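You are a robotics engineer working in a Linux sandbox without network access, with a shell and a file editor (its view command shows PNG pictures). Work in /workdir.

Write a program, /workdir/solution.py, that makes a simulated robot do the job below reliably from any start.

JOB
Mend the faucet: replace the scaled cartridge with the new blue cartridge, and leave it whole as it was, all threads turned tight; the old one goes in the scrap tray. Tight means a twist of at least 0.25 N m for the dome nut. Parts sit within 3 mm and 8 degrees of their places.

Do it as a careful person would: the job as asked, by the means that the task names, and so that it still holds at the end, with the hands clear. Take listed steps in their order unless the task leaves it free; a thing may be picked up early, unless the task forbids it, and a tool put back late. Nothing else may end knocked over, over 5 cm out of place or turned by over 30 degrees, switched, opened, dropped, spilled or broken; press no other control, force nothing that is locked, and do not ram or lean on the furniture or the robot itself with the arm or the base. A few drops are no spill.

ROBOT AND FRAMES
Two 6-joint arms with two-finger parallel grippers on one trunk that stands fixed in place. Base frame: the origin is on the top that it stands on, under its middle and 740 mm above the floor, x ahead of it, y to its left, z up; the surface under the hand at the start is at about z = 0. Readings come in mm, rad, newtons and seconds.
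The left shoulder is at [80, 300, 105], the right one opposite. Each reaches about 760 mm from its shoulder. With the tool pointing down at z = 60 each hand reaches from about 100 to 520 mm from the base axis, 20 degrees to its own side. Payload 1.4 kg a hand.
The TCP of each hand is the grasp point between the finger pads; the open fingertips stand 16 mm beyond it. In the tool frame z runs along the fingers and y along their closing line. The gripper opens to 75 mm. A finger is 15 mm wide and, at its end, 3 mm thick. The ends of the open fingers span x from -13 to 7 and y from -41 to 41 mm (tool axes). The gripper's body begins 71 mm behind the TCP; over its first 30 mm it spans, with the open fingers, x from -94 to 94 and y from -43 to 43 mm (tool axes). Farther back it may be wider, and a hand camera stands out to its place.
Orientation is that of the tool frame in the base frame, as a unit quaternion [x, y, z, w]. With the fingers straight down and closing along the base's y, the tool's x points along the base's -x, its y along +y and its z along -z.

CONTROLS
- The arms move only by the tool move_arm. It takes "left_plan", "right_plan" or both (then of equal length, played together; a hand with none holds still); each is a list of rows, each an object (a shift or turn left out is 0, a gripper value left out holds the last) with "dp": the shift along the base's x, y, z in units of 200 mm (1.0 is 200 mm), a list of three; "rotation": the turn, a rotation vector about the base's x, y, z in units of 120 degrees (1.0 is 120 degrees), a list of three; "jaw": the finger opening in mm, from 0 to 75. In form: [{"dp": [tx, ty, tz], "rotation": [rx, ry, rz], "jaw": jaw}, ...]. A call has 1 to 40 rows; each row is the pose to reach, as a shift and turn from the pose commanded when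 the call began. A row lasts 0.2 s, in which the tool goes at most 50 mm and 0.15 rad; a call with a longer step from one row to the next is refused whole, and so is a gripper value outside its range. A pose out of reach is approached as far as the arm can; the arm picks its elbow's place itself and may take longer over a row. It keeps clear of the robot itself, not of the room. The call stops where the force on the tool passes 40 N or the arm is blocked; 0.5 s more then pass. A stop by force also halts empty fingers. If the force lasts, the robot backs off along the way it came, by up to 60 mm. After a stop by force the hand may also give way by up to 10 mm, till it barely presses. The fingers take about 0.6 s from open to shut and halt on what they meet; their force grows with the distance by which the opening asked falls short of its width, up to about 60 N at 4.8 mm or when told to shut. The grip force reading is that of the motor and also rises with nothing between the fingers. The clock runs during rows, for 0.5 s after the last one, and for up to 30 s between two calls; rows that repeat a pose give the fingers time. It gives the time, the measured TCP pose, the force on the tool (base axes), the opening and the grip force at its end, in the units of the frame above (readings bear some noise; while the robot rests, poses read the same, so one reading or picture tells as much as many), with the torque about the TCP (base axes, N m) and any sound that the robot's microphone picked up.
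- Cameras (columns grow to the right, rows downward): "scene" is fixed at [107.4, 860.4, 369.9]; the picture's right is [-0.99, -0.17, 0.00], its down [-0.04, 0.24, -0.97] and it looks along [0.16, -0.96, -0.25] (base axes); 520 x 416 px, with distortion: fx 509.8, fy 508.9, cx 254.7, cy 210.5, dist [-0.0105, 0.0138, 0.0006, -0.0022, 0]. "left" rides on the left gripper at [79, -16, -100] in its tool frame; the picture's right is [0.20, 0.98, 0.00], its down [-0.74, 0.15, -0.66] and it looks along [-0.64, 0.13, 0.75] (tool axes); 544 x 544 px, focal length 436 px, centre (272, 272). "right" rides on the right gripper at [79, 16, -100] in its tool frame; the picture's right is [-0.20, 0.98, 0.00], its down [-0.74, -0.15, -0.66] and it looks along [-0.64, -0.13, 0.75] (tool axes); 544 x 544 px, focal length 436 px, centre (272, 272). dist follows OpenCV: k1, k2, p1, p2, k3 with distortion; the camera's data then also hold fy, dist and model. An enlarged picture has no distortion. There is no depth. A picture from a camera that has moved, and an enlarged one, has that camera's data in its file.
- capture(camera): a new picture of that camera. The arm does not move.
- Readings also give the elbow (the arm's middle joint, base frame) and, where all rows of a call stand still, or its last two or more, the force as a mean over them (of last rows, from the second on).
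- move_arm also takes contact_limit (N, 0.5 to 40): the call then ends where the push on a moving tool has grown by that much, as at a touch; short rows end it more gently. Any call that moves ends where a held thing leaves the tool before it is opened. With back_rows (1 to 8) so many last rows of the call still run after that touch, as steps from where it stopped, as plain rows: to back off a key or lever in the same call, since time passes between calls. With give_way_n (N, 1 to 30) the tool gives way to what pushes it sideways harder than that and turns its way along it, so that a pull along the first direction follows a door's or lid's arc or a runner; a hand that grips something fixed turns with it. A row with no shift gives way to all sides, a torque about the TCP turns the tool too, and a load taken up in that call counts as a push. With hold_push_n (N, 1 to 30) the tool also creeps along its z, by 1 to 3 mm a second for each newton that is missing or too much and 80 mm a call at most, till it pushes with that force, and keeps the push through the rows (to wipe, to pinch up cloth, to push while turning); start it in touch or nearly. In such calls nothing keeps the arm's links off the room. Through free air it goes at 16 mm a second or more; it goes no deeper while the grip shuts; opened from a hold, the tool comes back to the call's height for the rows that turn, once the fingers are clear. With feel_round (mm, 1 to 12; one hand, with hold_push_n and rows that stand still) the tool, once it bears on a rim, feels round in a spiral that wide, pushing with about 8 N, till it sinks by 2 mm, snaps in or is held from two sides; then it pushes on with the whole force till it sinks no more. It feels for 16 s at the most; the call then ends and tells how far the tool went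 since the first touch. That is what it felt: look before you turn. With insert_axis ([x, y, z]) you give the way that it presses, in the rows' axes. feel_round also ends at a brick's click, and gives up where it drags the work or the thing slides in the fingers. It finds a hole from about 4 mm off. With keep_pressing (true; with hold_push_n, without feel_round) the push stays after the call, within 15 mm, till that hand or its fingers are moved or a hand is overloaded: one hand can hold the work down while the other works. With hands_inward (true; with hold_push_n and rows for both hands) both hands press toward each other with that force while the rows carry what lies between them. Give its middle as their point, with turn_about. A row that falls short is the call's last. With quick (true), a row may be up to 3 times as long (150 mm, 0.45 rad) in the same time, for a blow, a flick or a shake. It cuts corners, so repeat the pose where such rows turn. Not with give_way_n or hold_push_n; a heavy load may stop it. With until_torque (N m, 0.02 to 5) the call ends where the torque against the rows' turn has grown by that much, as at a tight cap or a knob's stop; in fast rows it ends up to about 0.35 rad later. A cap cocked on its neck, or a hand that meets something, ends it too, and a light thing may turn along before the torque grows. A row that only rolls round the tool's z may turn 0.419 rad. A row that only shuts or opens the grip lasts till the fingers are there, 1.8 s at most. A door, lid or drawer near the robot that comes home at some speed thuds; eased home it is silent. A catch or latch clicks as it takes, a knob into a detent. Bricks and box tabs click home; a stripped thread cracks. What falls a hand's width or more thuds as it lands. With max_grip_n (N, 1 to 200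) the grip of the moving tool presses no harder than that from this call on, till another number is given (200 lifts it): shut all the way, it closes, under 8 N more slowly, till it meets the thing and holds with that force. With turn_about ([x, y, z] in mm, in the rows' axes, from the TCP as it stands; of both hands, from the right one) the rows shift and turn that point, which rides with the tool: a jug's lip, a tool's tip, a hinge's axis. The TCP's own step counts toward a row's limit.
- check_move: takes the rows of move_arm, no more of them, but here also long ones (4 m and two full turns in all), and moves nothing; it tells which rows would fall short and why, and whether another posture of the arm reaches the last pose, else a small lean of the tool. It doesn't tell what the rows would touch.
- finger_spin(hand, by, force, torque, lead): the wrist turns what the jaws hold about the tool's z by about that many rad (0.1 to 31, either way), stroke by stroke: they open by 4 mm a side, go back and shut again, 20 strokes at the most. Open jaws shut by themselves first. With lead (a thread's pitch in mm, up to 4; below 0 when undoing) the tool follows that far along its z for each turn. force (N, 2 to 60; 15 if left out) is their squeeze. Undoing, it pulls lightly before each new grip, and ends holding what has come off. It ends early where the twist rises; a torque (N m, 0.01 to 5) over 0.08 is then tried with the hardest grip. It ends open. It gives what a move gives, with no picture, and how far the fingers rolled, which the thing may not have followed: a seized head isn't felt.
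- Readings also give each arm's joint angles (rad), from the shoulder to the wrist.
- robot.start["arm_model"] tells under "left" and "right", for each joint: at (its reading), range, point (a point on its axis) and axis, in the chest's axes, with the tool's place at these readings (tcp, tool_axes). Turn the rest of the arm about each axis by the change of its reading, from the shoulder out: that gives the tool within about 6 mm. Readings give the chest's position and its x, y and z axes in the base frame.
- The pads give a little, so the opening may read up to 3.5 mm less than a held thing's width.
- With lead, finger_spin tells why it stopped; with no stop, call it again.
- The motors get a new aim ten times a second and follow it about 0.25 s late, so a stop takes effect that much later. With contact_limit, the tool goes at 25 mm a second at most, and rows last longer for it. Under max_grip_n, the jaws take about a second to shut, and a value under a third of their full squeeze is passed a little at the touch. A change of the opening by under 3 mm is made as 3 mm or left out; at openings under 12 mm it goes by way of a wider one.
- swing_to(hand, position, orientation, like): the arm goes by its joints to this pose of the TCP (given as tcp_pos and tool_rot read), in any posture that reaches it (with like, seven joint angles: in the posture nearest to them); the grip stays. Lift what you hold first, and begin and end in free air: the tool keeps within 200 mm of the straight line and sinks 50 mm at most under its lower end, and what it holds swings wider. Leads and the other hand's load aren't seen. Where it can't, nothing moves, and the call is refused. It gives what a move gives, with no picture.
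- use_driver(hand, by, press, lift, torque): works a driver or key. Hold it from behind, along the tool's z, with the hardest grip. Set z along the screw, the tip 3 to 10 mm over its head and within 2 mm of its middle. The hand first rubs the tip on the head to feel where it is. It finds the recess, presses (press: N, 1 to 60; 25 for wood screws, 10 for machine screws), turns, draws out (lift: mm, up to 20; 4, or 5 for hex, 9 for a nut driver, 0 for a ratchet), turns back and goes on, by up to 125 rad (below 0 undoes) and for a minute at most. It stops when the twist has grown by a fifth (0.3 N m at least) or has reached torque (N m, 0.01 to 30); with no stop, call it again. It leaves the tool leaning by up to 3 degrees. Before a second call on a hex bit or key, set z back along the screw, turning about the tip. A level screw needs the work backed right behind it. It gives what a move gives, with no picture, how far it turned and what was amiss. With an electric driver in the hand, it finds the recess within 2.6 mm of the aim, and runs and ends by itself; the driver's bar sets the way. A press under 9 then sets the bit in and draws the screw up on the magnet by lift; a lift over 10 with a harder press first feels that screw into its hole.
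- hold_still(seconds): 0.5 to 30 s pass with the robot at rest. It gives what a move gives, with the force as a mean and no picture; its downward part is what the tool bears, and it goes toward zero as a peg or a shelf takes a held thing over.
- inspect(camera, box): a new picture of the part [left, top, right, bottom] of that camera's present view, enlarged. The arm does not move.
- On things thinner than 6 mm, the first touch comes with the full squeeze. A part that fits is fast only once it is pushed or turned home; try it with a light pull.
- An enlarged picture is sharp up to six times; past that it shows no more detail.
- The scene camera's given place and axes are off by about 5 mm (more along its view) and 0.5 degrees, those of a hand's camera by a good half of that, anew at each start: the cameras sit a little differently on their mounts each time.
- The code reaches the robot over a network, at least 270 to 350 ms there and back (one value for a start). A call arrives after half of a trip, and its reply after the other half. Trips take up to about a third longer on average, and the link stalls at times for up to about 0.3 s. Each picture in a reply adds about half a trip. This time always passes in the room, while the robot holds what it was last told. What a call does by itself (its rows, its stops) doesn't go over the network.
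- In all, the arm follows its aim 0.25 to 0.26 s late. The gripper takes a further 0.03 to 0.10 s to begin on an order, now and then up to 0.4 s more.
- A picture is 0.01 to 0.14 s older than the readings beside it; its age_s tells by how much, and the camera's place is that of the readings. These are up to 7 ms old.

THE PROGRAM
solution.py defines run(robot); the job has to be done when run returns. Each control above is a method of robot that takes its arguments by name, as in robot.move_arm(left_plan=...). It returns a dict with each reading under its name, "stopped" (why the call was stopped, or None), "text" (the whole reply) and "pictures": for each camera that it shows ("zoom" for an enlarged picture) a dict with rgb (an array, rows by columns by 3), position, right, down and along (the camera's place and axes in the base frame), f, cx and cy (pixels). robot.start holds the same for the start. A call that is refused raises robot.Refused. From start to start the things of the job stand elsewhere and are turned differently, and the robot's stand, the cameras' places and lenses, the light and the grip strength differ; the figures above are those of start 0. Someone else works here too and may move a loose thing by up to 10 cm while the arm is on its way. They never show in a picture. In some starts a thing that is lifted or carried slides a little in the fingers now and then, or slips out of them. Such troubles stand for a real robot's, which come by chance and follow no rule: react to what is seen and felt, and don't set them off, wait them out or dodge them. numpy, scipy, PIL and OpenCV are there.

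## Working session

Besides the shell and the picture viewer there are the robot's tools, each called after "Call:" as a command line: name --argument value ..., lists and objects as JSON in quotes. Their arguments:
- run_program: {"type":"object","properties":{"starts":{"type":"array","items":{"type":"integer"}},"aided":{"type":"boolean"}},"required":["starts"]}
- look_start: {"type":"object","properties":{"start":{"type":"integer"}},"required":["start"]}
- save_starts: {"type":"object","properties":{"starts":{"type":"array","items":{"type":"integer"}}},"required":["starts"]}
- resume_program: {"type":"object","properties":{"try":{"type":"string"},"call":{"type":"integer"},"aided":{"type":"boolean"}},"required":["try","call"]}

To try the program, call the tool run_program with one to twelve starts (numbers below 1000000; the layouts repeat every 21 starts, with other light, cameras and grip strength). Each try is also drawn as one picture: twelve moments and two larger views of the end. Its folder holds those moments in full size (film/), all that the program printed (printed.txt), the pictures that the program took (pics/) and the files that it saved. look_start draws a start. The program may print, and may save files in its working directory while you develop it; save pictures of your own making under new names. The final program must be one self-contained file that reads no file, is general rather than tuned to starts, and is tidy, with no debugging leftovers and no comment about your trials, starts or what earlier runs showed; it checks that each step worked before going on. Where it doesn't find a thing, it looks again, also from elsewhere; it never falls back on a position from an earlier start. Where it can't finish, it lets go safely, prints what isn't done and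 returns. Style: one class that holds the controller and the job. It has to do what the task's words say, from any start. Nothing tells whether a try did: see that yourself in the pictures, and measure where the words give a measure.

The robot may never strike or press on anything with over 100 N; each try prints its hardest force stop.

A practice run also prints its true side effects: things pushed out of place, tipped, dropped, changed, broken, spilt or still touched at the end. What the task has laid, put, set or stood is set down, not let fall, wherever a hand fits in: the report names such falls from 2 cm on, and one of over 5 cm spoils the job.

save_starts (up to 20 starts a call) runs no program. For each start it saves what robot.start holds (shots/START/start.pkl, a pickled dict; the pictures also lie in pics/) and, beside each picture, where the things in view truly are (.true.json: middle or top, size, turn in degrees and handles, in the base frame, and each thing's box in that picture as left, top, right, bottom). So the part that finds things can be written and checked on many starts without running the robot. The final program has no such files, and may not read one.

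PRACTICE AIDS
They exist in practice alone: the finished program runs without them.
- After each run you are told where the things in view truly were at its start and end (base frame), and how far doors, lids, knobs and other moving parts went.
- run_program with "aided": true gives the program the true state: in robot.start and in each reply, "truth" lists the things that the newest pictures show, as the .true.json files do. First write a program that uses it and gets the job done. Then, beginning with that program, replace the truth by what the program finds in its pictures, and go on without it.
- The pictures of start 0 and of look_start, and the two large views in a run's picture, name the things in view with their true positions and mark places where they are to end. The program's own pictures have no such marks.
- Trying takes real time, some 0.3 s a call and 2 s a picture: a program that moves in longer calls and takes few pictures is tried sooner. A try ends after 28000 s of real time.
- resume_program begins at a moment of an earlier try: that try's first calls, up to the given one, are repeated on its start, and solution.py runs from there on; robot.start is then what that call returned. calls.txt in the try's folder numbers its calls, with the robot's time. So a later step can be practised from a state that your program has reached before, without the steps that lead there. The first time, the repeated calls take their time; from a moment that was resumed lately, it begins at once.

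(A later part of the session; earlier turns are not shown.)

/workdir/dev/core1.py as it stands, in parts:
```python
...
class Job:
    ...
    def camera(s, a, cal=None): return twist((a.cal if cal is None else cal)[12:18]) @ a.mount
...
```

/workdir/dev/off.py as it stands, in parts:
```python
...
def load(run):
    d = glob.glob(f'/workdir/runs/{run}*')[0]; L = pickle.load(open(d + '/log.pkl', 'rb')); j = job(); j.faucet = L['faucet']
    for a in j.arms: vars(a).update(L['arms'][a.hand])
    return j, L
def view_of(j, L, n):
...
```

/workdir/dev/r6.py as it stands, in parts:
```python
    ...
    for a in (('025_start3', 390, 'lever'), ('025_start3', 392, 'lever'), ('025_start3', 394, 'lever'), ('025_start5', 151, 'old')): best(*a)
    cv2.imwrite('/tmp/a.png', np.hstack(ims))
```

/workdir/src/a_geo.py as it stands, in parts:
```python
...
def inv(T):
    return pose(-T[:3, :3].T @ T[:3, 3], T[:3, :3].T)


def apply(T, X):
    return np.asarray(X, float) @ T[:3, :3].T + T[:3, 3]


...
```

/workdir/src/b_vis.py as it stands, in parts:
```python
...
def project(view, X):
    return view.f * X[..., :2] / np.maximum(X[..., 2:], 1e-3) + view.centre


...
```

```bash
cd /workdir && sed -n '/> refit_nut 194/,/> remove_nut 267/p' runs/029_start0/dbg.txt | cut -c1-230 | head -70
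```

```text
> refit_nut 194 t=511.3
> fetch 194 t=511.3 dome nut
> locate 194 t=511.3 dome nut
  spot 196 dome nut True [(173, 0.8, 0, 0.01, 1002), (166, 0.77, 0, 0.01, 981)] (array([162.5,  -4.8,  -0. ]), 0, 'err [-1.4 -1.9 -0. ] yaw 42 tilt 0/0')
> pick_up 196 t=514.9 dome nut
  there 198 dome nut True 201 0.93 m0.01 err [-2.4  0.3  0.5] yaw 45 tilt 0/0
  there 200 dome nut True 173 0.83 m0.01 err [-1.   0.5  0.4] yaw 42 tilt 0/0
    settle 0 [-0.7 -1.4  1. ] 201 l tool [-141.  -100.6   23.4] yaw 108 tilt 179.4 F [-0.4 -0.5  0.5] tz 0.03 w 70.2 g 0.0
  gauge 203 dome nut 141 0.82 [ 1.8 -0.6 -3.  -0.   1.8  0. ] err [-4.6 -1.   0.4] yaw 42 tilt 0/0
> start_thread 204 t=532.2
  gauge 209 dome nut 91 0.52 [-0.4 -0.4 -2.1 -0.  -2.1  0. ] err [-3.1 -2.  -0.2] yaw 42 tilt 0/0
  sight 209 l True 140 0.51 [-0.2  0.  -1.5  0.1  0.6  0.1]
  gauge 214 dome nut 88 0.42 [-1.   0.2 -0.2  0.  -0.5 -0. ] err [-3.  -2.  -0.4] yaw 43 tilt 1/1
  sight 214 l True 128 0.53 [-1.5 -0.5  0.5 -0.3 -0.4 -0.1]
> wobble_on 214 t=552.4
    go 218 l load [ -2.3  -1.9 101.6] yaw 52 tilt 0.4 F [ 2.  -1.4  3.5] tz -0.06 w 47.8 g 56.1 | true [  0.   0. 102.] yaw 9 tilt 0  lag5 19
    go 219 l load [ -2.3  -1.  100.2] yaw 52 tilt 0.5 F [ 1.3 -0.9  9.1] tz -0.03 w 47.8 g 56.2 | true [  0.   0. 102.] yaw 9 tilt 0 {'push': 3} lag5 5
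    go 220 l load [-1.2 -0.4 99.8] yaw -131 tilt 0.5 F [1.3 0.3 7.8] tz 0.14 w 47.8 g 56.1 | true [  0.   0. 101.] yaw -174 tilt 1 {'push': 4, 'until_torque': 0.5} lag5 -34
> tighten 222 t=580.2
    go 223 l tool [ -2.2  -3.1 114.2] yaw -128 tilt 178.9 F [ 1.9 -1.2  0.5] tz -0.04 w 69.7 g 0.1 | true [  0.   1. 101.] yaw -174 tilt 3  lag5 18
    settle 3 [ 0.3 -0.7 -3.8] 229 l tool [ -0.9  -2.3 117.4] yaw -128 tilt 179.6 F [ 1.7 -2.   2.1] tz -0.01 w 69.7 g 0.1
    go 231 l tool [  0.2   0.9 122.2] yaw 49 tilt 179.6 F [ 1.7 -1.8  3.7] tz 0.04 w 47.8 g 59.7 | true [  0.   0. 106.] yaw 3 tilt 3 {'until_torque': 0.45} lag5 -20
    go 233 l tool [ -1.9  -2.2 120.6] yaw -128 tilt 179.8 F [ 2.1 -2.2  1.3] tz -0.04 w 69.8 g 0.0 | true [  0.   0. 106.] yaw 3 tilt 3  lag5 18
    go 235 l tool [  0.6   1.5 116.7] yaw 48 tilt 179.2 F [ 1.2 -2.7  0.7] tz 0.05 w 48.2 g 59.9 | true [  1.   0. 101.] yaw 179 tilt 4 {'until_torque': 0.45} lag5 -15
    go 237 l tool [ -0.3  -2.8 119.4] yaw -128 tilt 179.7 F [ 2.7 -1.8  0.2] tz -0.03 w 70.3 g 0.0 | true [  1.   0. 101.] yaw 179 tilt 4  lag5 23
    go 239 l tool [ -0.    1.1 121.1] yaw 49 tilt 179.5 F [ 0.3 -0.7  3. ] tz 0.07 w 48.6 g 59.9 | true [  0.   0. 103.] yaw -3 tilt 3 {'until_torque': 0.45} lag5 -24
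    go 241 l tool [ -3.2  -2.1 118.7] yaw -128 tilt 179.6 F [ 1.1 -2.   1. ] tz -0.05 w 69.6 g 0.0 | true [  0.   0. 101.] yaw -3 tilt 4  lag5 21
    go 243 l tool [  0.1   1.4 120.3] yaw 50 tilt 179.6 F [ 1.  -0.8  3.4] tz 0.11 w 49.0 g 60.0 | true [  0.   0. 103.] yaw 175 tilt 3 {'until_torque': 0.45} lag5 -38
    go 245 l tool [ -2.4  -3.  118.6] yaw -128 tilt 179.7 F [ 1.7 -1.   1. ] tz -0.03 w 70.0 g 0.0 | true [  0.   1. 101.] yaw 175 tilt 4  lag5 20
    go 247 l tool [  1.    2.2 120. ] yaw 50 tilt 179.6 F [ 0.5 -0.5  4.5] tz 0.13 w 49.1 g 59.8 | true [  0.   0. 103.] yaw -7 tilt 3 {'until_torque': 0.45} lag5 -34
    go 249 l tool [ -1.6  -2.  117.2] yaw -128 tilt 179.7 F [ 1.5 -1.1  0.4] tz -0.03 w 70.1 g 0.1 | true [  0.   1. 101.] yaw -8 tilt 4  lag5 18
    go 251 l tool [  0.3   0.2 119.3] yaw 49 tilt 179.4 F [ 2.6 -1.7  2.7] tz 0.08 w 49.1 g 60.0 | true [  1.  -1. 103.] yaw 169 tilt 3 {'until_torque': 0.45} lag5 -27
    go 253 l tool [ -2.4  -3.4 118.4] yaw -128 tilt 179.6 F [ 1.3 -0.9  1.1] tz -0.03 w 70.1 g 0.1 | true [  0.   0. 101.] yaw 169 tilt 4  lag5 18
    go 255 l tool [  0.9   1.8 119.6] yaw 49 tilt 179.6 F [ 1.7 -0.8  4.4] tz 0.09 w 49.1 g 59.5 | true [  0.   0. 103.] yaw -14 tilt 3 {'until_torque': 0.45} lag5 -31
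    go 257 l tool [ -1.7  -3.1 117.2] yaw -128 tilt 179.8 F [ 1.5 -2.1  0.7] tz -0.02 w 70.1 g 0.1 | true [  0.   1. 101.] yaw -13 tilt 4  lag5 18
    go 259 l tool [  0.7   1.2 119.4] yaw 49 tilt 179.5 F [ 1.1 -0.5  3. ] tz 0.08 w 49.0 g 59.7 | true [  0.   0. 103.] yaw 164 tilt 3 {'until_torque': 0.45} lag5 -24
    go 261 l tool [ -1.5  -2.8 117.9] yaw -128 tilt 179.8 F [ 2.  -2.   1.7] tz -0.01 w 70.0 g 0.0 | true [  0.   0. 101.] yaw 165 tilt 4  lag5 18
    go 263 l tool [  0.5   1.5 119.5] yaw 49 tilt 179.5 F [ 1.2 -1.7  4.2] tz 0.07 w 48.7 g 59.4 | true [  0.   0. 103.] yaw -18 tilt 3 {'until_torque': 0.45} lag5 -29
> remove_nut 267 t=770.9
```

```bash
cd /workdir && sed -n '/> wobble_on 337/,/> remove_nut 404/p' runs/029_start0/dbg.txt | cut -c1-200 | head -24;  sed -n '/> wobble_on 478/,/> refit_lever 563/p' runs/029_start0/dbg.txt | cut -c1-210 | head -75
```

```text
> wobble_on 337 t=980.2
    go 341 l load [ -0.   -1.9 107.4] yaw 52 tilt 0.8 F [ 1.7 -0.7  3.8] tz -0.04 w 48.7 g 57.5 | true [  2.   0. 108.] yaw 166 tilt 1  lag5 11
    go 342 l load [  0.1  -0.8 106.6] yaw 52 tilt 0.9 F [ 2.1 -0.5 11.8] tz 0.01 w 48.7 g 58.0 | true [  2.   0. 108.] yaw 166 tilt 1 {'push': 3} lag5 -7
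> wobble_on 342 t=997.4
    go 346 l load [  0.9  -0.3 112.9] yaw 52 tilt 1.6 F [ 0.2 -1.   6. ] tz -0.07 w 48.7 g 58.1 | true [  3.   2. 113.] yaw 166 tilt 2  lag5 11
    go 347 l load [  1.7  -0.2 108.5] yaw 52 tilt 1.7 F [ 0.7  0.8 10.2] tz 0.04 w 48.6 g 57.7 | true [  4.   2. 110.] yaw 165 tilt 9 {'push': 3} lag5 -6
> wobble_on 347 t=1014.2
    go 351 l load [ -0.8  -1.  101.7] yaw 52 tilt 0.8 F [ 1.7 -2.   2.5] tz 0.02 w 48.6 g 57.8 | true [  1.   1. 102.] yaw 165 tilt 8  lag5 14
    go 352 l load [ -1.   -0.4 100.7] yaw 52 tilt 0.6 F [ 2.  -1.   7.9] tz 0.00 w 48.6 g 58.0 | true [  1.   1. 102.] yaw 164 tilt 8 {'push': 3} lag5 -2
    go 353 l load [ -1.2  -0.4 101.1] yaw -131 tilt 0.8 F [ 0.  -0.7  7.2] tz 0.09 w 48.5 g 57.2 | true [  1.   0. 102.] yaw -20 tilt 2 {'push': 4, 'until_torque': 0.5} lag5 -27
> tighten 355 t=1041.0
    go 356 l tool [ -2.3  -3.1 119.2] yaw -128 tilt 179.5 F [ 2.2 -1.   0.5] tz -0.06 w 70.4 g 0.0 | true [  0.   1. 101.] yaw -20 tilt 3  lag5 20
    go 358 l tool [  0.5   1.7 120.6] yaw 49 tilt 179.8 F [ 0.8 -1.1  3.8] tz 0.09 w 47.9 g 59.3 | true [  0.   0. 103.] yaw 156 tilt 3 {'until_torque': 0.45} lag5 -26
    go 360 l tool [ -2.2  -3.9 117.9] yaw -128 tilt 179.3 F [ 1.9 -1.1  1.2] tz -0.02 w 70.0 g 0.1 | true [  1.   0. 101.] yaw 156 tilt 4  lag5 18
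    settle 1 [-0.2 -0.4  0.1] 362 l tool [ -1.4  -2.  120.6] yaw -128 tilt 180.0 F [ 0.  -0.1  0.7] tz 0.01 w 70.0 g 0.1
    go 364 l tool [ -1.6  -0.6 122.8] yaw 49 tilt 179.0 F [ 1.5 -2.3  4.6] tz 0.12 w 47.8 g 60.2 | true [  0.   0. 103.] yaw -27 tilt 3 {'until_torque': 0.45} lag5 -32
    go 366 l tool [ -1.5  -3.7 117.3] yaw -128 tilt 179.4 F [ 2.3 -2.8  1.1] tz -0.02 w 69.7 g 0.1 | true [  0.   1. 101.] yaw -27 tilt 4  lag5 20
    settle 1 [ 0.4 -0.1 -1.3] 368 l tool [ -0.8  -1.7 118.5] yaw -128 tilt 179.7 F [-0.5 -0.6  1.4] tz 0.04 w 69.7 g 0.1
    go 370 l tool [ -1.9  -0.3 119.9] yaw 49 tilt 179.2 F [-0.6 -0.9  4.1] tz 0.11 w 48.0 g 58.6 | true [  0.   0. 102.] yaw 152 tilt 1 {'until_torque': 0.45} lag5 -31
    go 372 l tool [ -3.   -3.5 116.7] yaw -128 tilt 179.3 F [ 2.4 -2.4  1.2] tz -0.05 w 70.0 g 0.0 | true [  0.   1. 101.] yaw 151 tilt 4  lag5 20
    settle 1 [ 0.1 -0.1  0.8] 374 l tool [ -1.1  -1.7 119.8] yaw -127 tilt 179.6 F [0.4 0.6 0.8] tz -0.04 w 70.0 g 0.1
    go 376 l tool [ -1.4  -0.8 121.1] yaw 49 tilt 179.1 F [ 0.3 -1.1  4.6] tz 0.07 w 48.4 g 60.6 | true [  0.   0. 103.] yaw -32 tilt 2 {'until_torque': 0.45} lag5 -28
    go 378 l tool [ -2.   -2.7 116.4] yaw -128 tilt 179.1 F [ 2.3 -2.2  1.1] tz 0.00 w 70.4 g 0.0 | true [  1.   0. 101.] yaw -32 tilt 4  lag5 20
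    go 380 l tool [  0.    0.9 117.4] yaw 49 tilt 179.5 F [-0.2 -2.   3.6] tz 0.10 w 49.0 g 59.8 | true [  0.  -1. 103.] yaw 145 tilt 2 {'until_torque': 0.45} lag5 -23
> wobble_on 478 t=1452.6
    go 482 l load [ -1.7  -0.4 100.8] yaw 53 tilt 0.7 F [ 4.4 -2.9  4. ] tz -0.03 w 47.8 g 54.5 | true [  0.   0. 100.] yaw -52 tilt 0  lag5 11
    go 483 l load [ -1.5  -0.3 100.3] yaw 53 tilt 0.4 F [ 4.  -2.3  7. ] tz 0.03 w 47.8 g 54.1 | true [  0.   0. 100.] yaw -52 tilt 0 {'push': 3} lag5 -17
    go 484 l load [-1.2  0.2 98.6] yaw -131 tilt 0.3 F [ 0.7 -2.1  6.2] tz 0.10 w 47.8 g 53.9 | true [ 0.  0. 99.] yaw 124 tilt 0 {'push': 4, 'until_torque': 0.5} lag5 -20
> tighten 486 t=1480.3
    go 487 l tool [ -3.8  -3.1 117.4] yaw -128 tilt 179.2 F [ 1.8 -0.9  1. ] tz -0.01 w 69.7 g 0.0 | true [ 0.  0. 99.] yaw 124 tilt 0  lag5 20
    settle 2 [-0.3 -0.7 -1.4] 491 l tool [ -1.5  -2.2 119.8] yaw -128 tilt 179.6 F [ 1.6 -2.   1.5] tz 0.00 w 69.7 g 0.0
    go 493 l tool [ -0.1   1.2 118.9] yaw 49 tilt 179.9 F [-1.1  0.1  1.4] tz 0.08 w 47.8 g 59.3 | true [ 0.  0. 98.] yaw -58 tilt 0 {'until_torque': 0.45} lag5 -33
    go 495 l tool [ -2.7  -2.  119.2] yaw -128 tilt 179.7 F [ 1.9 -1.6  0.8] tz -0.03 w 69.7 g 0.1 | true [ 0.  0. 98.] yaw -58 tilt 0  lag5 24
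    go 497 l tool [ -0.7   0.8 118. ] yaw 49 tilt 179.6 F [-1.1 -0.4  1. ] tz 0.08 w 47.9 g 58.4 | true [ 0.  0. 98.] yaw 121 tilt 0 {'until_torque': 0.45} lag5 -33
    go 499 l tool [ -2.2  -2.9 118.2] yaw -128 tilt 179.7 F [ 1.4 -1.2  0.8] tz -0.02 w 70.0 g 0.1 | true [ 0.  0. 98.] yaw 121 tilt 0  lag5 20
    go 501 l tool [ -0.1   1.5 117.3] yaw 50 tilt 180.0 F [0.1 0.  0.6] tz 0.06 w 48.1 g 58.9 | true [ 0.  0. 97.] yaw -60 tilt 0 {'until_torque': 0.45} lag5 -35
    go 503 l tool [ -2.9  -2.1 117.5] yaw -128 tilt 179.7 F [ 2.1 -2.   1.2] tz -0.02 w 70.1 g 0.1 | true [ 0.  0. 97.] yaw -60 tilt 0  lag5 20
    go 505 l tool [ -1.2   0.5 115.5] yaw 50 tilt 179.8 F [-1.6  0.4  0.5] tz 0.05 w 48.4 g 59.1 | true [ 0.  0. 96.] yaw 118 tilt 0 {'until_torque': 0.45} lag5 -40
    go 507 l tool [ -2.2  -2.9 117.3] yaw -128 tilt 179.5 F [ 1.8 -0.8  0.6] tz -0.01 w 70.4 g 0.1 | true [ 0.  0. 96.] yaw 118 tilt 0  lag5 22
    go 509 l tool [ -0.8   1.4 115.7] yaw 51 tilt 179.8 F [ 0.5 -1.9  1.1] tz 0.46 w 48.6 g 59.2 | true [ 0.  0. 95.] yaw -62 tilt 0 {'until_torque': 0.45} lag5 -63
    go 511 l tool [ -2.7  -2.  116.4] yaw -128 tilt 179.6 F [ 2.  -1.1  0.4] tz -0.03 w 69.6 g 0.1 | true [ 0.  0. 95.] yaw -62 tilt 0  lag5 25
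   ! 513 ['stopped in row 4 (left hand): the torque grew by the amount asked; the commanded pose is now the measured one'] [(48.4, 58.3), (0.0, 41.5)]
    go 513 l tool [ -2.3  -1.5 116.6] yaw -133 tilt 179.7 F [-1.3  0.3 -0.2] tz -0.22 w 48.4 g 58.3 | true [ 0.  0. 95.] yaw -65 tilt 0 {'until_torque': 0.45} lag5 0
    twist 514 l tool [ -2.6  -1.  116.2] yaw -133 tilt 179.6 F [-0.9 -0.3  1.7] tz 0.11 w 48.4 g 58.5 | true [ 0.  0. 95.] yaw -65 tilt 0
    twist 515 l tool [ -2.5  -0.6 116.1] yaw -133 tilt 179.7 F [-0.9 -0.5  0.3] tz 0.33 w 48.4 g 57.6 | true [ 0.  0. 95.] yaw -65 tilt 0
    twist 516 l tool [ -2.7  -1.  116.1] yaw -135 tilt 179.7 F [ 1.9 -2.2  1.1] tz 0.26 w 48.2 g 57.5 | true [ 0.  0. 95.] yaw -65 tilt 0
    twist 517 l tool [ -2.8  -0.7 116.1] yaw -138 tilt 179.4 F [ 0.6 -2.1  1.2] tz 0.31 w 47.9 g 55.7 | true [ 0.  0. 95.] yaw -65 tilt 0
    twist 518 l tool [ -3.3  -0.6 116.1] yaw -138 tilt 179.3 F [ 0.9 -2.9  0. ] tz 0.60 w 47.8 g 54.9 | true [ 0.  0. 95.] yaw -65 tilt 0
    twist 519 l tool [ -3.3  -0.7 116.2] yaw -140 tilt 179.0 F [ 2.6 -3.8  1. ] tz 0.68 w 47.8 g 55.0 | true [ 0.  0. 95.] yaw -66 tilt 0
    twist 520 l tool [ -3.2   0.1 116.2] yaw -142 tilt 178.7 F [ 1.2 -4.3  0.3] tz 0.75 w 47.8 g 54.9 | true [ 0.  0. 95.] yaw -67 tilt 0
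    twist 521 l tool [ -3.8   0.2 116.2] yaw -143 tilt 178.6 F [ 1.4 -3.7 -0.5] tz 0.85 w 47.8 g 54.8 | true [ 0.  0. 95.] yaw -68 tilt 0
> refit_lever 525 t=1610.3
> fetch 525 t=1610.3 lever
> locate 525 t=1610.3 lever
  spot 527 lever True [(237, 0.99, 0, 0.02, 3558), (237, 0.99, 0, 0.01, 3605)] (array([390.4, 283.6,  -0.8]), 0, 'err [ 1.8  4.2 -1.3] yaw 0 tilt 3/0')
  spot 529 lever True [(224, 0.93, 0, 0.01, 5317), (224, 0.93, 0, 0.01, 5324)] (array([390.5, 283.6,   0.4]), 0, 'err [ 1.9  4.2 -0.1] yaw 0 tilt 2/0')
> pick_up 529 t=1619.4 lever
  there 531 lever True 190 0.97 m0.02 err [ 3.3  0.2 -1. ] yaw -1 tilt 0/0
  there 533 lever True 202 0.95 m0.02 err [ 3.1  0.6 -0.6] yaw -1 tilt 1/0
    settle 0 [0.9 1.3 1. ] 534 l tool [ 76.6 186.7  24.9] yaw 166 tilt 159.4 F [0.7 1.3 0.7] tz 0.05 w 65.8 g 0.1
  gauge 536 lever 133 0.72 [ 1.1 -0.3 -1.5 -0.2 -0.4 -0.3] err [ 1.6 -1.   0.4] yaw -1 tilt 1/0
   ! 537 ['stopped in row 7 (left hand): the held thing left the tool; the commanded pose is now the measured one'] [(27.2, 0.3), (0.0, 41.8)]
X pick_up 537: LookupError('the lever slipped out of the fingers')
> recover 537 t=1639.5
> locate 540 t=1644.4 lever
  spot 542 lever True [(221, 0.99, 0, 0.02, 3300), (221, 0.99, 0, 0.02, 3300)] (array([388.5, 286. ,  -0.2]), 0, 'err [ 0.7  4.  -0.7] yaw 0 tilt 2/0')
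  spot 544 lever True [(220, 0.92, 0, 0.01, 5287), (220, 0.92, 0, 0.01, 5265)] (array([389.7, 286.2,   0.5]), 0, 'err [ 1.9  4.2 -0. ] yaw 1 tilt 2/0')
> refit_lever 544 t=1656.2
> fetch 544 t=1656.2 lever
> locate 544 t=1656.2 lever
  spot 546 lever True [(233, 0.98, 0, 0.02, 3503), (233, 0.98, 0, 0.02, 3519)] (array([388.6, 284.7,  -0.5]), 0, 'err [ 0.9  2.7 -1. ] yaw 0 tilt 2/0')
  spot 548 lever True [(215, 0.91, 0, 0.01, 5219), (215, 0.91, 0, 0.01, 5215)] (array([389.5, 286.4,   0.4]), 0, 'err [ 1.8  4.4 -0.1] yaw 1 tilt 3/0')
> pick_up 548 t=1667.1 lever
  there 550 lever True 204 0.91 m0.02 err [ 3.8  0.1 -1.2] yaw -1 tilt 0/0
  there 552 lever True 209 0.85 m0.02 err [ 4.1  0.6 -1.1] yaw -1 tilt 1/0
    settle 0 [0.7 1.4 0.8] 553 l tool [ 76.3 188.9  24. ] yaw 166 tilt 159.1 F [-0.3  0.5  1.5] tz 0.00 w 66.0 g 0.0
  gauge 555 lever 120 0.77 [ 0.7 -0.2 -1.   0.   0.3 -0.1] err [ 3.3  0.4 -0.4] yaw -0 tilt 0/0
   ! 556 ['stopped in row 6 (left hand): the held thing left the tool; the commanded pose is now the measured one'] [(29.5, 0.2), (0.0, 42.6)]
X pick_up 556: LookupError('the lever slipped out of the fingers')
> recover 556 t=1687.2
> locate 559 t=1692.3 lever
  spot 561 lever True [(242, 0.98, 0, 0.02, 3718), (242, 0.98, 0, 0.02, 3734)] (array([408.1, 289.7,  -0.6]), 0, 'err [ 0.5  3.4 -1.1] yaw 0 tilt 3/0')
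  spot 563 lever True [(251, 0.98, 0, 0.02, 5387), (251, 0.98, 0, 0.02, 5387)] (array([409. , 288.9,   1.6]), 0, 'err [1.3 2.6 1.1] yaw 1 tilt 3/0')
> refit_lever 563 t=1704.1
```

```bash
cd /workdir && for d in runs/02[0-9]_*; do n=$(grep -c "held thing left" $d/dbg.txt 2>/dev/null); echo "$d $n $(grep "held thing left" $d/dbg.txt | sed -E 's/.*! ([0-9]+) .*(row [0-9]+).*\[\(([^)]*)\), \(([^)]*)\)\]/\1:\2(\3|\4)/' | tr '\n' ' ') $(tail -c 80 $d/printed.txt | tr '\n' ' ')"; done | cut -c1-330
```

```text
runs/020_start21 0  FAILED 138 LookupError('the fingers did not get hold of the new cartridge') 
runs/021_start21 0   [420.0, 193.0, 265.0], 'yaw': -101.0, 'tilt': 0, 'foot_top_z': [0.0, 265.0]}]} 
runs/022_start21 0  FAILED 272 LookupError('the dome nut is not where it was') 
runs/023_start21 0  END 234 617.7 
runs/024_start21   .0 -52.7 0.9 [-135.0] [] 64.5 -53.5 1.0 [-136.0] [] 66.0 -54.2 1.13 [-136.0] [] 
runs/025_start0 1 99:row 3(0.0, 46.0|0.0, 42.2)  FAILED 478 RuntimeError('the dome nut does not go into its place') 
runs/025_start1 0  FAILED 168 RuntimeError('there is no room to set the old cartridge down') 
runs/025_start2 0  FAILED 359 RuntimeError('the dome nut does not go into its place') 
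runs/025_start3 1 386:row 7(4.2, 0.0|0.0, 41.0)  FAILED 394 RuntimeError('slipped') 
runs/025_start4 0  FAILED 152 RuntimeError('there is no room to set the old cartridge down') 
runs/025_start5 1 147:row 5(0.0, 45.5|0.0, 42.1)  FAILED 155 RuntimeError('slipped') 
runs/026_start2   123.0], 5)] ["right joints allow a turn about the tool's z of: [3.84, -0.349]"] 
runs/027_start0   about the tool's z of: [3.84, -0.524]", 'stops so far: 1, the hardest at 40 N'] 
runs/028_start0 0  FAILED 161 RuntimeError(LookupError('the old cartridge is not where it was')) 
runs/028_start1 1 57:row 8(0.0, 45.0|0.0, 41.9)  FAILED 65 RuntimeError('slipped') 
runs/028_start2 0  FAILED 166 RuntimeError(LookupError('the old cartridge is not where it was')) 
runs/028_start4 0  FAILED 167 RuntimeError(LookupError('the old cartridge is not where it was')) 
runs/029_start0 6 47:row 11(24.2, 0.1|0.0, 41.9) 135:row 2(12.5, 1.1|0.0, 42.2) 153:row 6(0.0, 26.8|0.0, 42.2) 174:row 1(8.2, 32.0|0.0, 42.3) 537:row 7(27.2, 0.3|0.0, 41.8) 556:row 6(29.5, 0.2|0.0, 42.6)  END 608 1792.0 
runs/029_start1 1 188:row 6(31.2, 0.0|0.0, 42.3)  FAILED 281 RuntimeError('the dome nut is not to be found') 
runs/029_start2 2 132:row 2(0.0, 41.9|11.7, 0.0) 183:row 2(0.0, 42.6|8.4, 40.5)  END 630 1432.1 
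runs/029_start4 0  END 300 729.8 grep: runs/024_start21/dbg.txt: No such file or directory
grep: runs/026_start2/dbg.txt: No such file or directory
grep: runs/027_start0/dbg.txt: No such file or directory
```

```bash
cd /workdir && sed -n '/> insert_new 122/,/> refit_nut 220/p' runs/029_start2/dbg.txt | grep -v "spot\|> locate\|> room\|> fetch" | cut -c1-210 | head -50
```

```text
> insert_new 122 t=322.6
> relay 124 t=329.4 new cartridge
> pick_up 126 t=335.1 new cartridge
  there 128 new cartridge True 225 0.95 m0.06 err [-3.4  4.   0.5] yaw -0 tilt 0/0
  there 130 new cartridge True 235 0.95 m0.04 err [-3.4  3.5  0.9] yaw -0 tilt 0/0
    settle 0 [0.3 0.2 1.7] 131 r tool [-19.  183.3  69.1] yaw -61 tilt 161.3 F [0.1 0.6 0.9] tz 0.05 w 39.6 g 0.1
   ! 132 ['stopped in row 2 (right hand): the held thing left the tool; the commanded pose is now the measured one'] [(0.0, 41.9), (11.7, 0.0)]
X pick_up 132: LookupError('the fingers did not get hold of the new cartridge')
> recover 132 t=351.4
> insert_new 135 t=356.2
> relay 137 t=359.0 new cartridge
> pick_up 139 t=364.4 new cartridge
  there 141 new cartridge True 222 0.93 m0.06 err [-3.2  4.2  0.2] yaw -1 tilt 0/0
  there 143 new cartridge True 240 0.95 m0.05 err [-3.  4.  1.] yaw -0 tilt 0/0
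    settle 2 [ 0.2  0.3 -1.3] 148 r tool [-18.8 184.1  66.2] yaw -61 tilt 162.0 F [1.7 3.  1.2] tz -0.04 w 40.2 g 0.1
X pick_up 149: LookupError('the fingers did not get hold of the new cartridge')
> recover 149 t=383.3
> insert_new 152 t=388.1
> relay 154 t=390.9 new cartridge
> pick_up 156 t=396.2 new cartridge
  there 158 new cartridge True 238 0.97 m0.06 err [-2.9  3.9  0.1] yaw -0 tilt 0/0
  there 160 new cartridge True 233 0.94 m0.05 err [-3.4  3.6  1.2] yaw -1 tilt 0/0
    settle 3 [-0.6 -0.  -1.1] 167 r tool [-19.8 184.4  66.7] yaw -61 tilt 162.0 F [ 1.6  2.9 -0.4] tz -0.02 w 40.2 g 0.2
X pick_up 168: LookupError('the fingers did not get hold of the new cartridge')
> recover 168 t=418.3
> insert_new 171 t=423.2
> relay 173 t=426.0 new cartridge
> pick_up 175 t=431.3 new cartridge
  there 177 new cartridge True 238 0.94 m0.06 err [-3.6  4.3  0.3] yaw -0 tilt 0/0
  there 179 new cartridge True 237 0.95 m0.05 err [-4.1  4.   1.1] yaw -0 tilt 0/0
    settle 1 [-0.5 -0.  -0.4] 182 r tool [-20.5 183.6  67.2] yaw -61 tilt 161.6 F [0.1 2.2 1.2] tz 0.00 w 39.9 g 0.1
   ! 183 ['stopped in row 2 (right hand): the held thing left the tool; the commanded pose is now the measured one'] [(0.0, 42.6), (8.4, 40.5)]
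  gauge 184 new cartridge 179 0.93 [ 0.4  0.5 -1.3  0.  -0.3 -0.1] err [-3.2  2.6  2.2] yaw -0 tilt 1/0
> set_down 185 t=450.6
  gauge 187 new cartridge 179 0.93 [-0.2 -0.1  0.2 -0.  -0.4 -0.1] err [-2.  -2.3 -1.3] yaw 0 tilt 1/0
    go 189 r load [ -65.7 -151.2   -1.9] yaw 36 tilt 0.4 F [-1.7 -0.1  6. ] tz 0.02 w 8.4 g 38.2 | true [ -67.8 -147.2    0. ] yaw 34 tilt 0  lag5 9
> pick_up 195 t=472.0 new cartridge
  there 197 new cartridge True 238 0.98 m0.10 err [-3.4  1.1 -2.4] yaw -0 tilt 0/0
  there 199 new cartridge True 234 0.98 m0.08 err [-3.2  1.7 -2. ] yaw -0 tilt 0/0
    settle 0 [-0.6 -0.9 -0.2] 200 r tool [ -65.9 -150.5   64.4] yaw -55 tilt 162.1 F [ 0.3 -1.   2.5] tz 0.05 w 40.2 g 0.1
  gauge 202 new cartridge 176 0.97 [ 0.5  0.3 -0.4 -0.  -0.3  0. ] err [-4.2  0.4 -1.7] yaw 0 tilt 0/0
  gauge 208 new cartridge 164 0.95 [ 0.2  0.1 -0.3 -0.   0.1 -0.1] err [-2.4 -1.2 -0.1] yaw 0 tilt 0/1
  sight 208 r True 72 0.55 [-1.6  2.8 -1.  -0.   0.1  0.1]
> enter 208 t=502.0
  gauge 212 new cartridge 160 0.92 [ 0.4  0.2  0.1 -0.   0.2 -0.1] err [-1.4 -0.9 -0.4] yaw 0 tilt 0/1
  sight 212 r True 94 0.59 [-0.2 -0.6  1.7  0.1  0.   0.2]
    settle 0 [-0.4  0.4 -0.4] 214 r load [ -0.4   0.4 110.1] yaw 2 tilt 0.0 F [1.6 1.9 1.2] tz -0.02 w 8.4 g 15.8 | true [  0.5   2.  111. ] yaw 0 tilt 0
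    go 215 r load [-1.4  0.4 99.6] yaw 2 tilt 0.3 F [1.1 1.1 0.7] tz 0.03 w 8.4 g 16.5 | true [ -0.5   0.  100. ] yaw 0 tilt 0  lag5 6
    go 216 r load [-2.8  0.3 76.7] yaw 2 tilt 0.3 F [1.5 0.1 8. ] tz 0.02 w 8.4 g 16.3 | true [-0.5  0.  78. ] yaw 0 tilt 0 {'push': 6} lag5 12
    go 217 r load [-3.3  0.3 76.4] yaw 2 tilt 0.4 F [ 1.   0.3 10.3] tz 0.01 w 8.4 g 16.3 | true [-0.5  0.  78. ] yaw 0 tilt 0 {'push': 14} lag5 12
```

```bash
cd /workdir && sed -n '/> take_from_seat/,/> remove_nut/p' runs/029_start0/dbg.txt | head -22 | cut -c1-210; echo; sed -n '/> refit_nut 177/,$p' runs/029_start1/dbg.txt | cut -c1-200 | head -40; grep -n "^4[4-8] \|^18[6-9] " runs/029_start0/calls.txt | head -5 | cut -c1-200
```

```text
> take_from_seat 37 t=76.4 lever
  sight 39 l True 191 0.71 [-1.2  0.1 -0.6  0.1 -0.1 -0.5]
  sight 41 l True 105 0.50 [-0.1  0.7 -0.7 -0.2  0.1  0.1]
    settle 1 [ 0.7 -0.2 -1.6] 43 l tool [-13.3  -0.2 147.4] yaw -180 tilt 160.4 F [ 1.  -1.2  1.1] tz 0.03 w 65.9 g 0.1
   ! 45 ['heard: pop'] [(43.8, 59.7), (0.0, 41.8)]
    go 45 l load [ -1.2   0.8 158.6] yaw 0 tilt 0.2 F [-1.7  1.1 -2.7] tz -0.03 w 43.8 g 59.7 | true [ -2.    2.  158.5] yaw 0 tilt 0 {'push': 0} lag5 -1
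> set_down 46 t=95.0
   ! 47 ['heard: thud', 'stopped in row 11 (left hand): the held thing left the tool; the commanded pose is now the measured one'] [(24.2, 0.1), (0.0, 41.9)]
X set_down 47: LookupError('the lever slipped out of the fingers')
> recover 47 t=98.6
> locate 50 t=103.6 lever
  spot 52 lever True [(236, 0.98, 0, 0.02, 3471), (236, 0.98, 0, 0.02, 3471)] (array([386.8, 282.2,  -1.7]), 0, 'err [-1.8  2.7 -2.2] yaw 0 tilt 2/0')
  spot 54 lever True [(217, 0.92, 0, 0.02, 5328), (217, 0.92, 0, 0.02, 5327)] (array([387.6, 281.3,  -2. ]), 0, 'err [-1.   1.9 -2.5] yaw 0 tilt 2/0')
> remove_lever 54 t=113.7
> remove_nut 54 t=113.7
> take_from_seat 103 t=279.4 old cartridge
  sight 105 l True 155 0.57 [ 0.4  1.4 -0.7  0.  -0.1  0.1]
  sight 107 l True 162 0.52 [-0.7 -0.3 -0.1  0.2  0.   0.1]
    settle 1 [-0.4 -1.4 -0.1] 109 l tool [ -3.4  -1.4 144.4] yaw -180 tilt 162.1 F [ 1.1 -2.6  0.8] tz 0.07 w 40.3 g 0.0
    go 111 l load [ -1.5   1.1 119.6] yaw 0 tilt 0.2 F [-2.1  1.1 -1.9] tz 0.02 w 8.2 g 59.7 | true [ -1.5   1.  120. ] yaw 0 tilt 0 {'push': 0} lag5 -1
  there 114 scrap tray True 62 0.93 m0.09 err [ 0.4 -5.2 -1.9] yaw 179 tilt 1/0
> set_down 114 t=305.7

> refit_nut 177 t=463.4
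> fetch 177 t=463.4 dome nut
> locate 177 t=463.4 dome nut
  spot 179 dome nut True [(216, 1.0, 0, 0.01, 1049), (215, 1.0, 0, 0.01, 1058)] (array([162.4,  26.1,   0. ]), 0, 'err [ 0.6 -3.7  0. ] yaw 39 tilt 0/0')
> pick_up 179 t=467.2 dome nut
  there 181 dome nut True 201 0.95 m0.01 err [-0.3 -2.  -0. ] yaw 39 tilt 0/0
  there 183 dome nut True 169 0.82 m0.02 err [-2. -2. -0.] yaw 41 tilt 1/0
    settle 0 [ 0.9 -0.3  1.9] 184 l tool [-123.9 -117.3   23.8] yaw 112 tilt 179.0 F [-0.4 -0.2  1.4] tz -0.05 w 70.2 g 0.1
  gauge 186 dome nut 116 0.66 [ 0.1  0.  -1.  -0.1  1.   0. ] err [-2.  -1.9 -0. ] yaw 42 tilt 1/0
> start_thread 187 t=484.8
   ! 188 ['heard: thud', 'stopped in row 6 (left hand): the held thing left the tool; the commanded pose is now the measured one'] [(31.2, 0.0), (0.0, 42.3)]
X start_thread 188: LookupError('the dome nut slipped out of the fingers')
> recover 188 t=487.2
> locate 191 t=492.0 dome nut
  spot 193 dome nut False [(22, 0.21, 0, 0.12, 524), (22, 0.24, 1, 0.08, 472)] 
  spot 195 dome nut True [(46, 0.68, 1, 0.06, 291), (45, 0.64, 1, 0.06, 290)] (array([ 176.7, -137. ,   25.7]), 1, 'err [ 148.7 -148.8   12.8] tilt 89/180')
  spot 197 dome nut False [(35, 0.54, 1, 0.09, 117), (2, 0.05, 1, 0.06, 88)] 
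  spot 199 dome nut False [(35, 0.53, 0, 0.01, 429), (33, 0.42, 1, 0.19, 660)] 
  spot 201 dome nut False [(38, 0.18, 0, 0.16, 470), (34, 0.71, 1, 0.16, 327)] 
  spot 203 dome nut True [(53, 0.6, 1, 0.12, 373), (47, 0.72, 1, 0.09, 386)] (array([ 79.4, 212.7,  25.1]), 1, 'err [ 20.6 203.5  12.1] tilt 90/180')
> refit_nut 203 t=525.6
> fetch 203 t=525.6 dome nut
> locate 203 t=525.6 dome nut
  spot 205 dome nut False [(15, 0.08, 0, 0.12, 301), (0, 0.0, 1, 0.23, 168)] 
  spot 207 dome nut False [(0, 0.0, 0, 0.7, -36), (0, 0.0, 0, 0.69, -39)] 
  spot 209 dome nut False [(21, 0.48, 1, 0.06, 325), (11, 0.16, 0, 0.05, 130)] 
  spot 211 dome nut False [(8, 0.16, 1, 0.25, 107), (4, 0.09, 1, 0.3, 105)] 
  spot 215 dome nut False [(1, 0.02, 0, 0.42, 140), (1, 0.02, 0, 0.42, 140)] 
  spot 217 dome nut False [(55, 0.53, 1, 0.1, 210)] 
  spot 219 dome nut True [(45, 0.57, 1, 0.15, 429), (44, 0.55, 1, 0.15, 437)] (array([ 178.4, -146.5,   24.3]), 1, 'err [ 150.2 -159.2   11.1] tilt 91/180')
  spot 222 dome nut False [(0, 0.0, 1, 0.19, 8), (0, 0.0, 1, 0.18, 6)] 
  spot 224 dome nut False [(0, 0.0, 1, 1.0, 0)] 
  spot 226 dome nut False [(13, 0.3, 1, 0.06, 141), (10, 0.23, 1, 0.07, 166)] 
  spot 229 dome nut False [(0, 0.0, 1, 1.0, 0)] 
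  spot 232 dome nut False [(0, 0.0, 1, 0.0, 0)] 
  spot 235 dome nut False [(0, 0.0, 0, 0.53, 0), (0, 0.0, 0, 0.49, 32)] 
  spot 237 dome nut False [(0, 0.0, 1, 1.0, 0)] 
  spot 239 dome nut False [(0, 0.0, 1, 1.0, 0)] 
  spot 241 dome nut False [(38, 0.69, 1, 0.15, 378), (14, 0.33, 1, 0.07, 342)] 
  spot 243 dome nut False [(13, 0.07, 0, 0.21, 352), (0, 0.0, 1, 0.29, 200)] 
44:44 90.6 s move_arm
45:45 93.5 s move_arm
46:46 95.0 s move_arm
47:47 98.6 s move_arm
48:48 100.3 s move_arm
```

View /workdir/runs/029_start1/film.png

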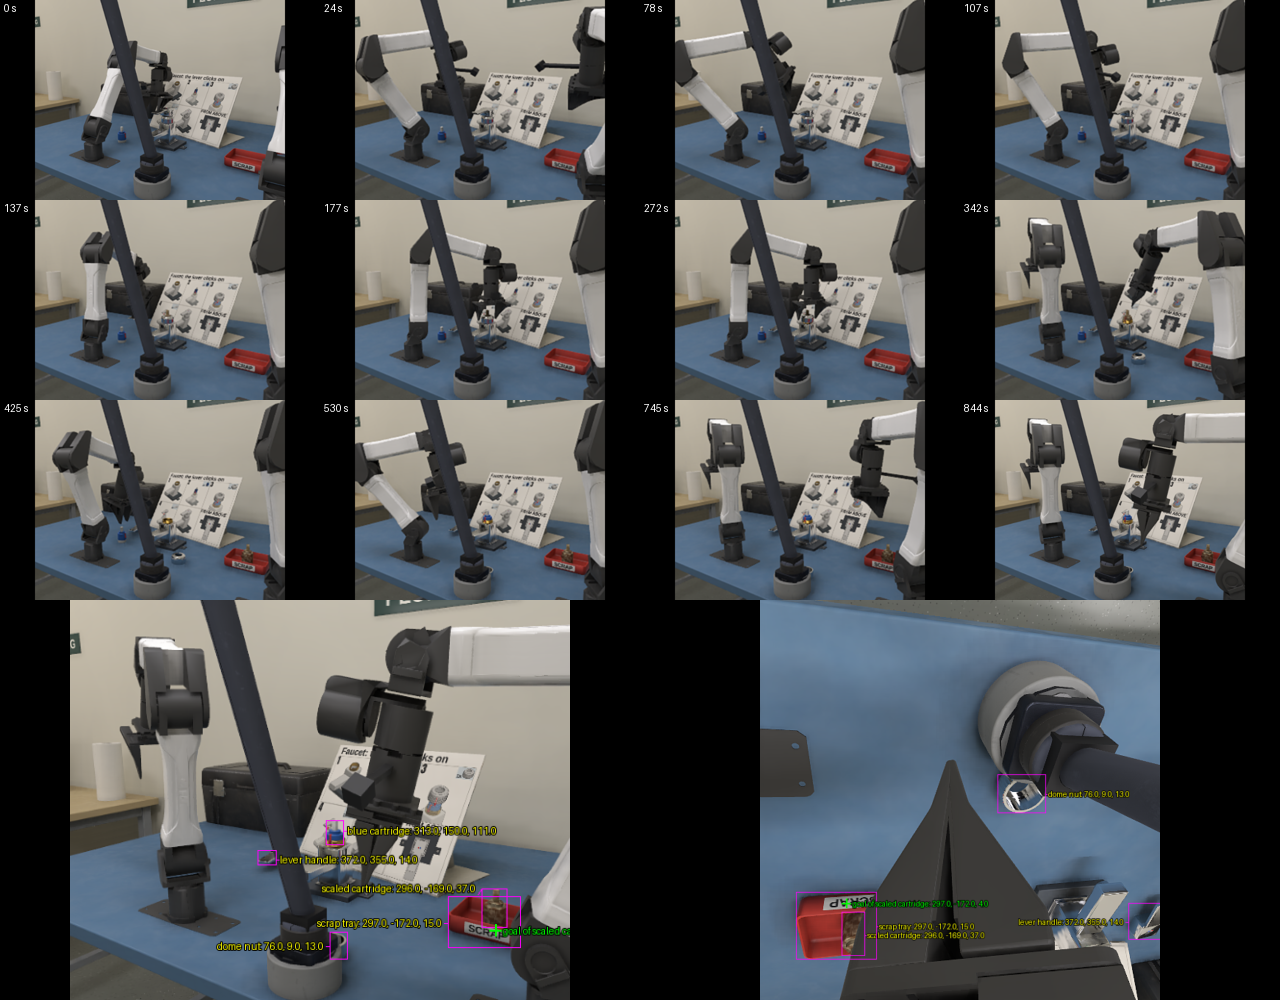

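```bash
cd /workdir/dev && cat > r7.py <<'E'
from off import *
j, L = load('029_start1')
ims=[]
for r in L['views']:
    if r['n'] < 190: continue
    v = view_of(j, L, r['n'])
    c = np.array([76,9,13.]) + (j.faucet[:3,3]-[313,150,0])*[1,1,0]
    X = apply(inv(v.camera), c); u = project(v, X)
    if X[2] > 0 and (u > 45).all() and (u < 500).all() and v.free[int(u[1]), int(u[0])]:
        x, y = u.astype(int); k = int(45)
        a = cv2.resize(np.ascontiguousarray(v.rgb[y-k:y+k, x-k:x+k, ::-1]), (270, 270), interpolation=cv2.INTER_CUBIC)
        t = cv2.resize(np.clip(128 + v.tone[y-k:y+k, x-k:x+k] * 150, 0, 255).astype(np.uint8), (270, 270), interpolation=cv2.INTER_CUBIC)
        cv2.putText(a, str(r['n']), (3, 15), 0, .5, (0, 255, 255))
        ims.append(np.vstack([a, np.dstack([t] * 3)])); print(r['n'], X, v.camera[:3, 3])
cv2.imwrite('/tmp/a.png', np.hstack(ims[:6]))
E
python3 r7.py
```

```text
195 [-125.  -111.6  307.9] [ 95.8 216.8 288.7]
207 [-120.5 -100.1  297.1] [-89.8 159.5 278.7]
211 [ -59.2 -114.1  264. ] [-57.9  62.3 281.5]
219 [-141.3  -51.1  316. ] [-37.8  86.8 342.8]
222 [ 91.7  70.6 368.2] [ 229.2 -243.8  243.8]
232 [-137.5  -72.1  311.1] [ 24.9  77.9 352.5]
239 [-137.7 -123.5  285.7] [-85.1 180.8 273.6]
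249 [-98.3 -60.1 321.3] [-117.5  130.5  285.1]
256 [-142.8  -47.3  318.8] [-39.1  85.1 345.6]
259 [ 88.8  72.5 365.4] [ 229.  -243.   239.9]
275 [  78.9 -132.7  265.9] [-56.4 -87.7 287.1]
277 [-140.7 -109.7  281.9] [ 43.9  52.4 343.3]
281 [ 64.9 -12.6 348.1] [-139.8 -140.8  276. ]
```

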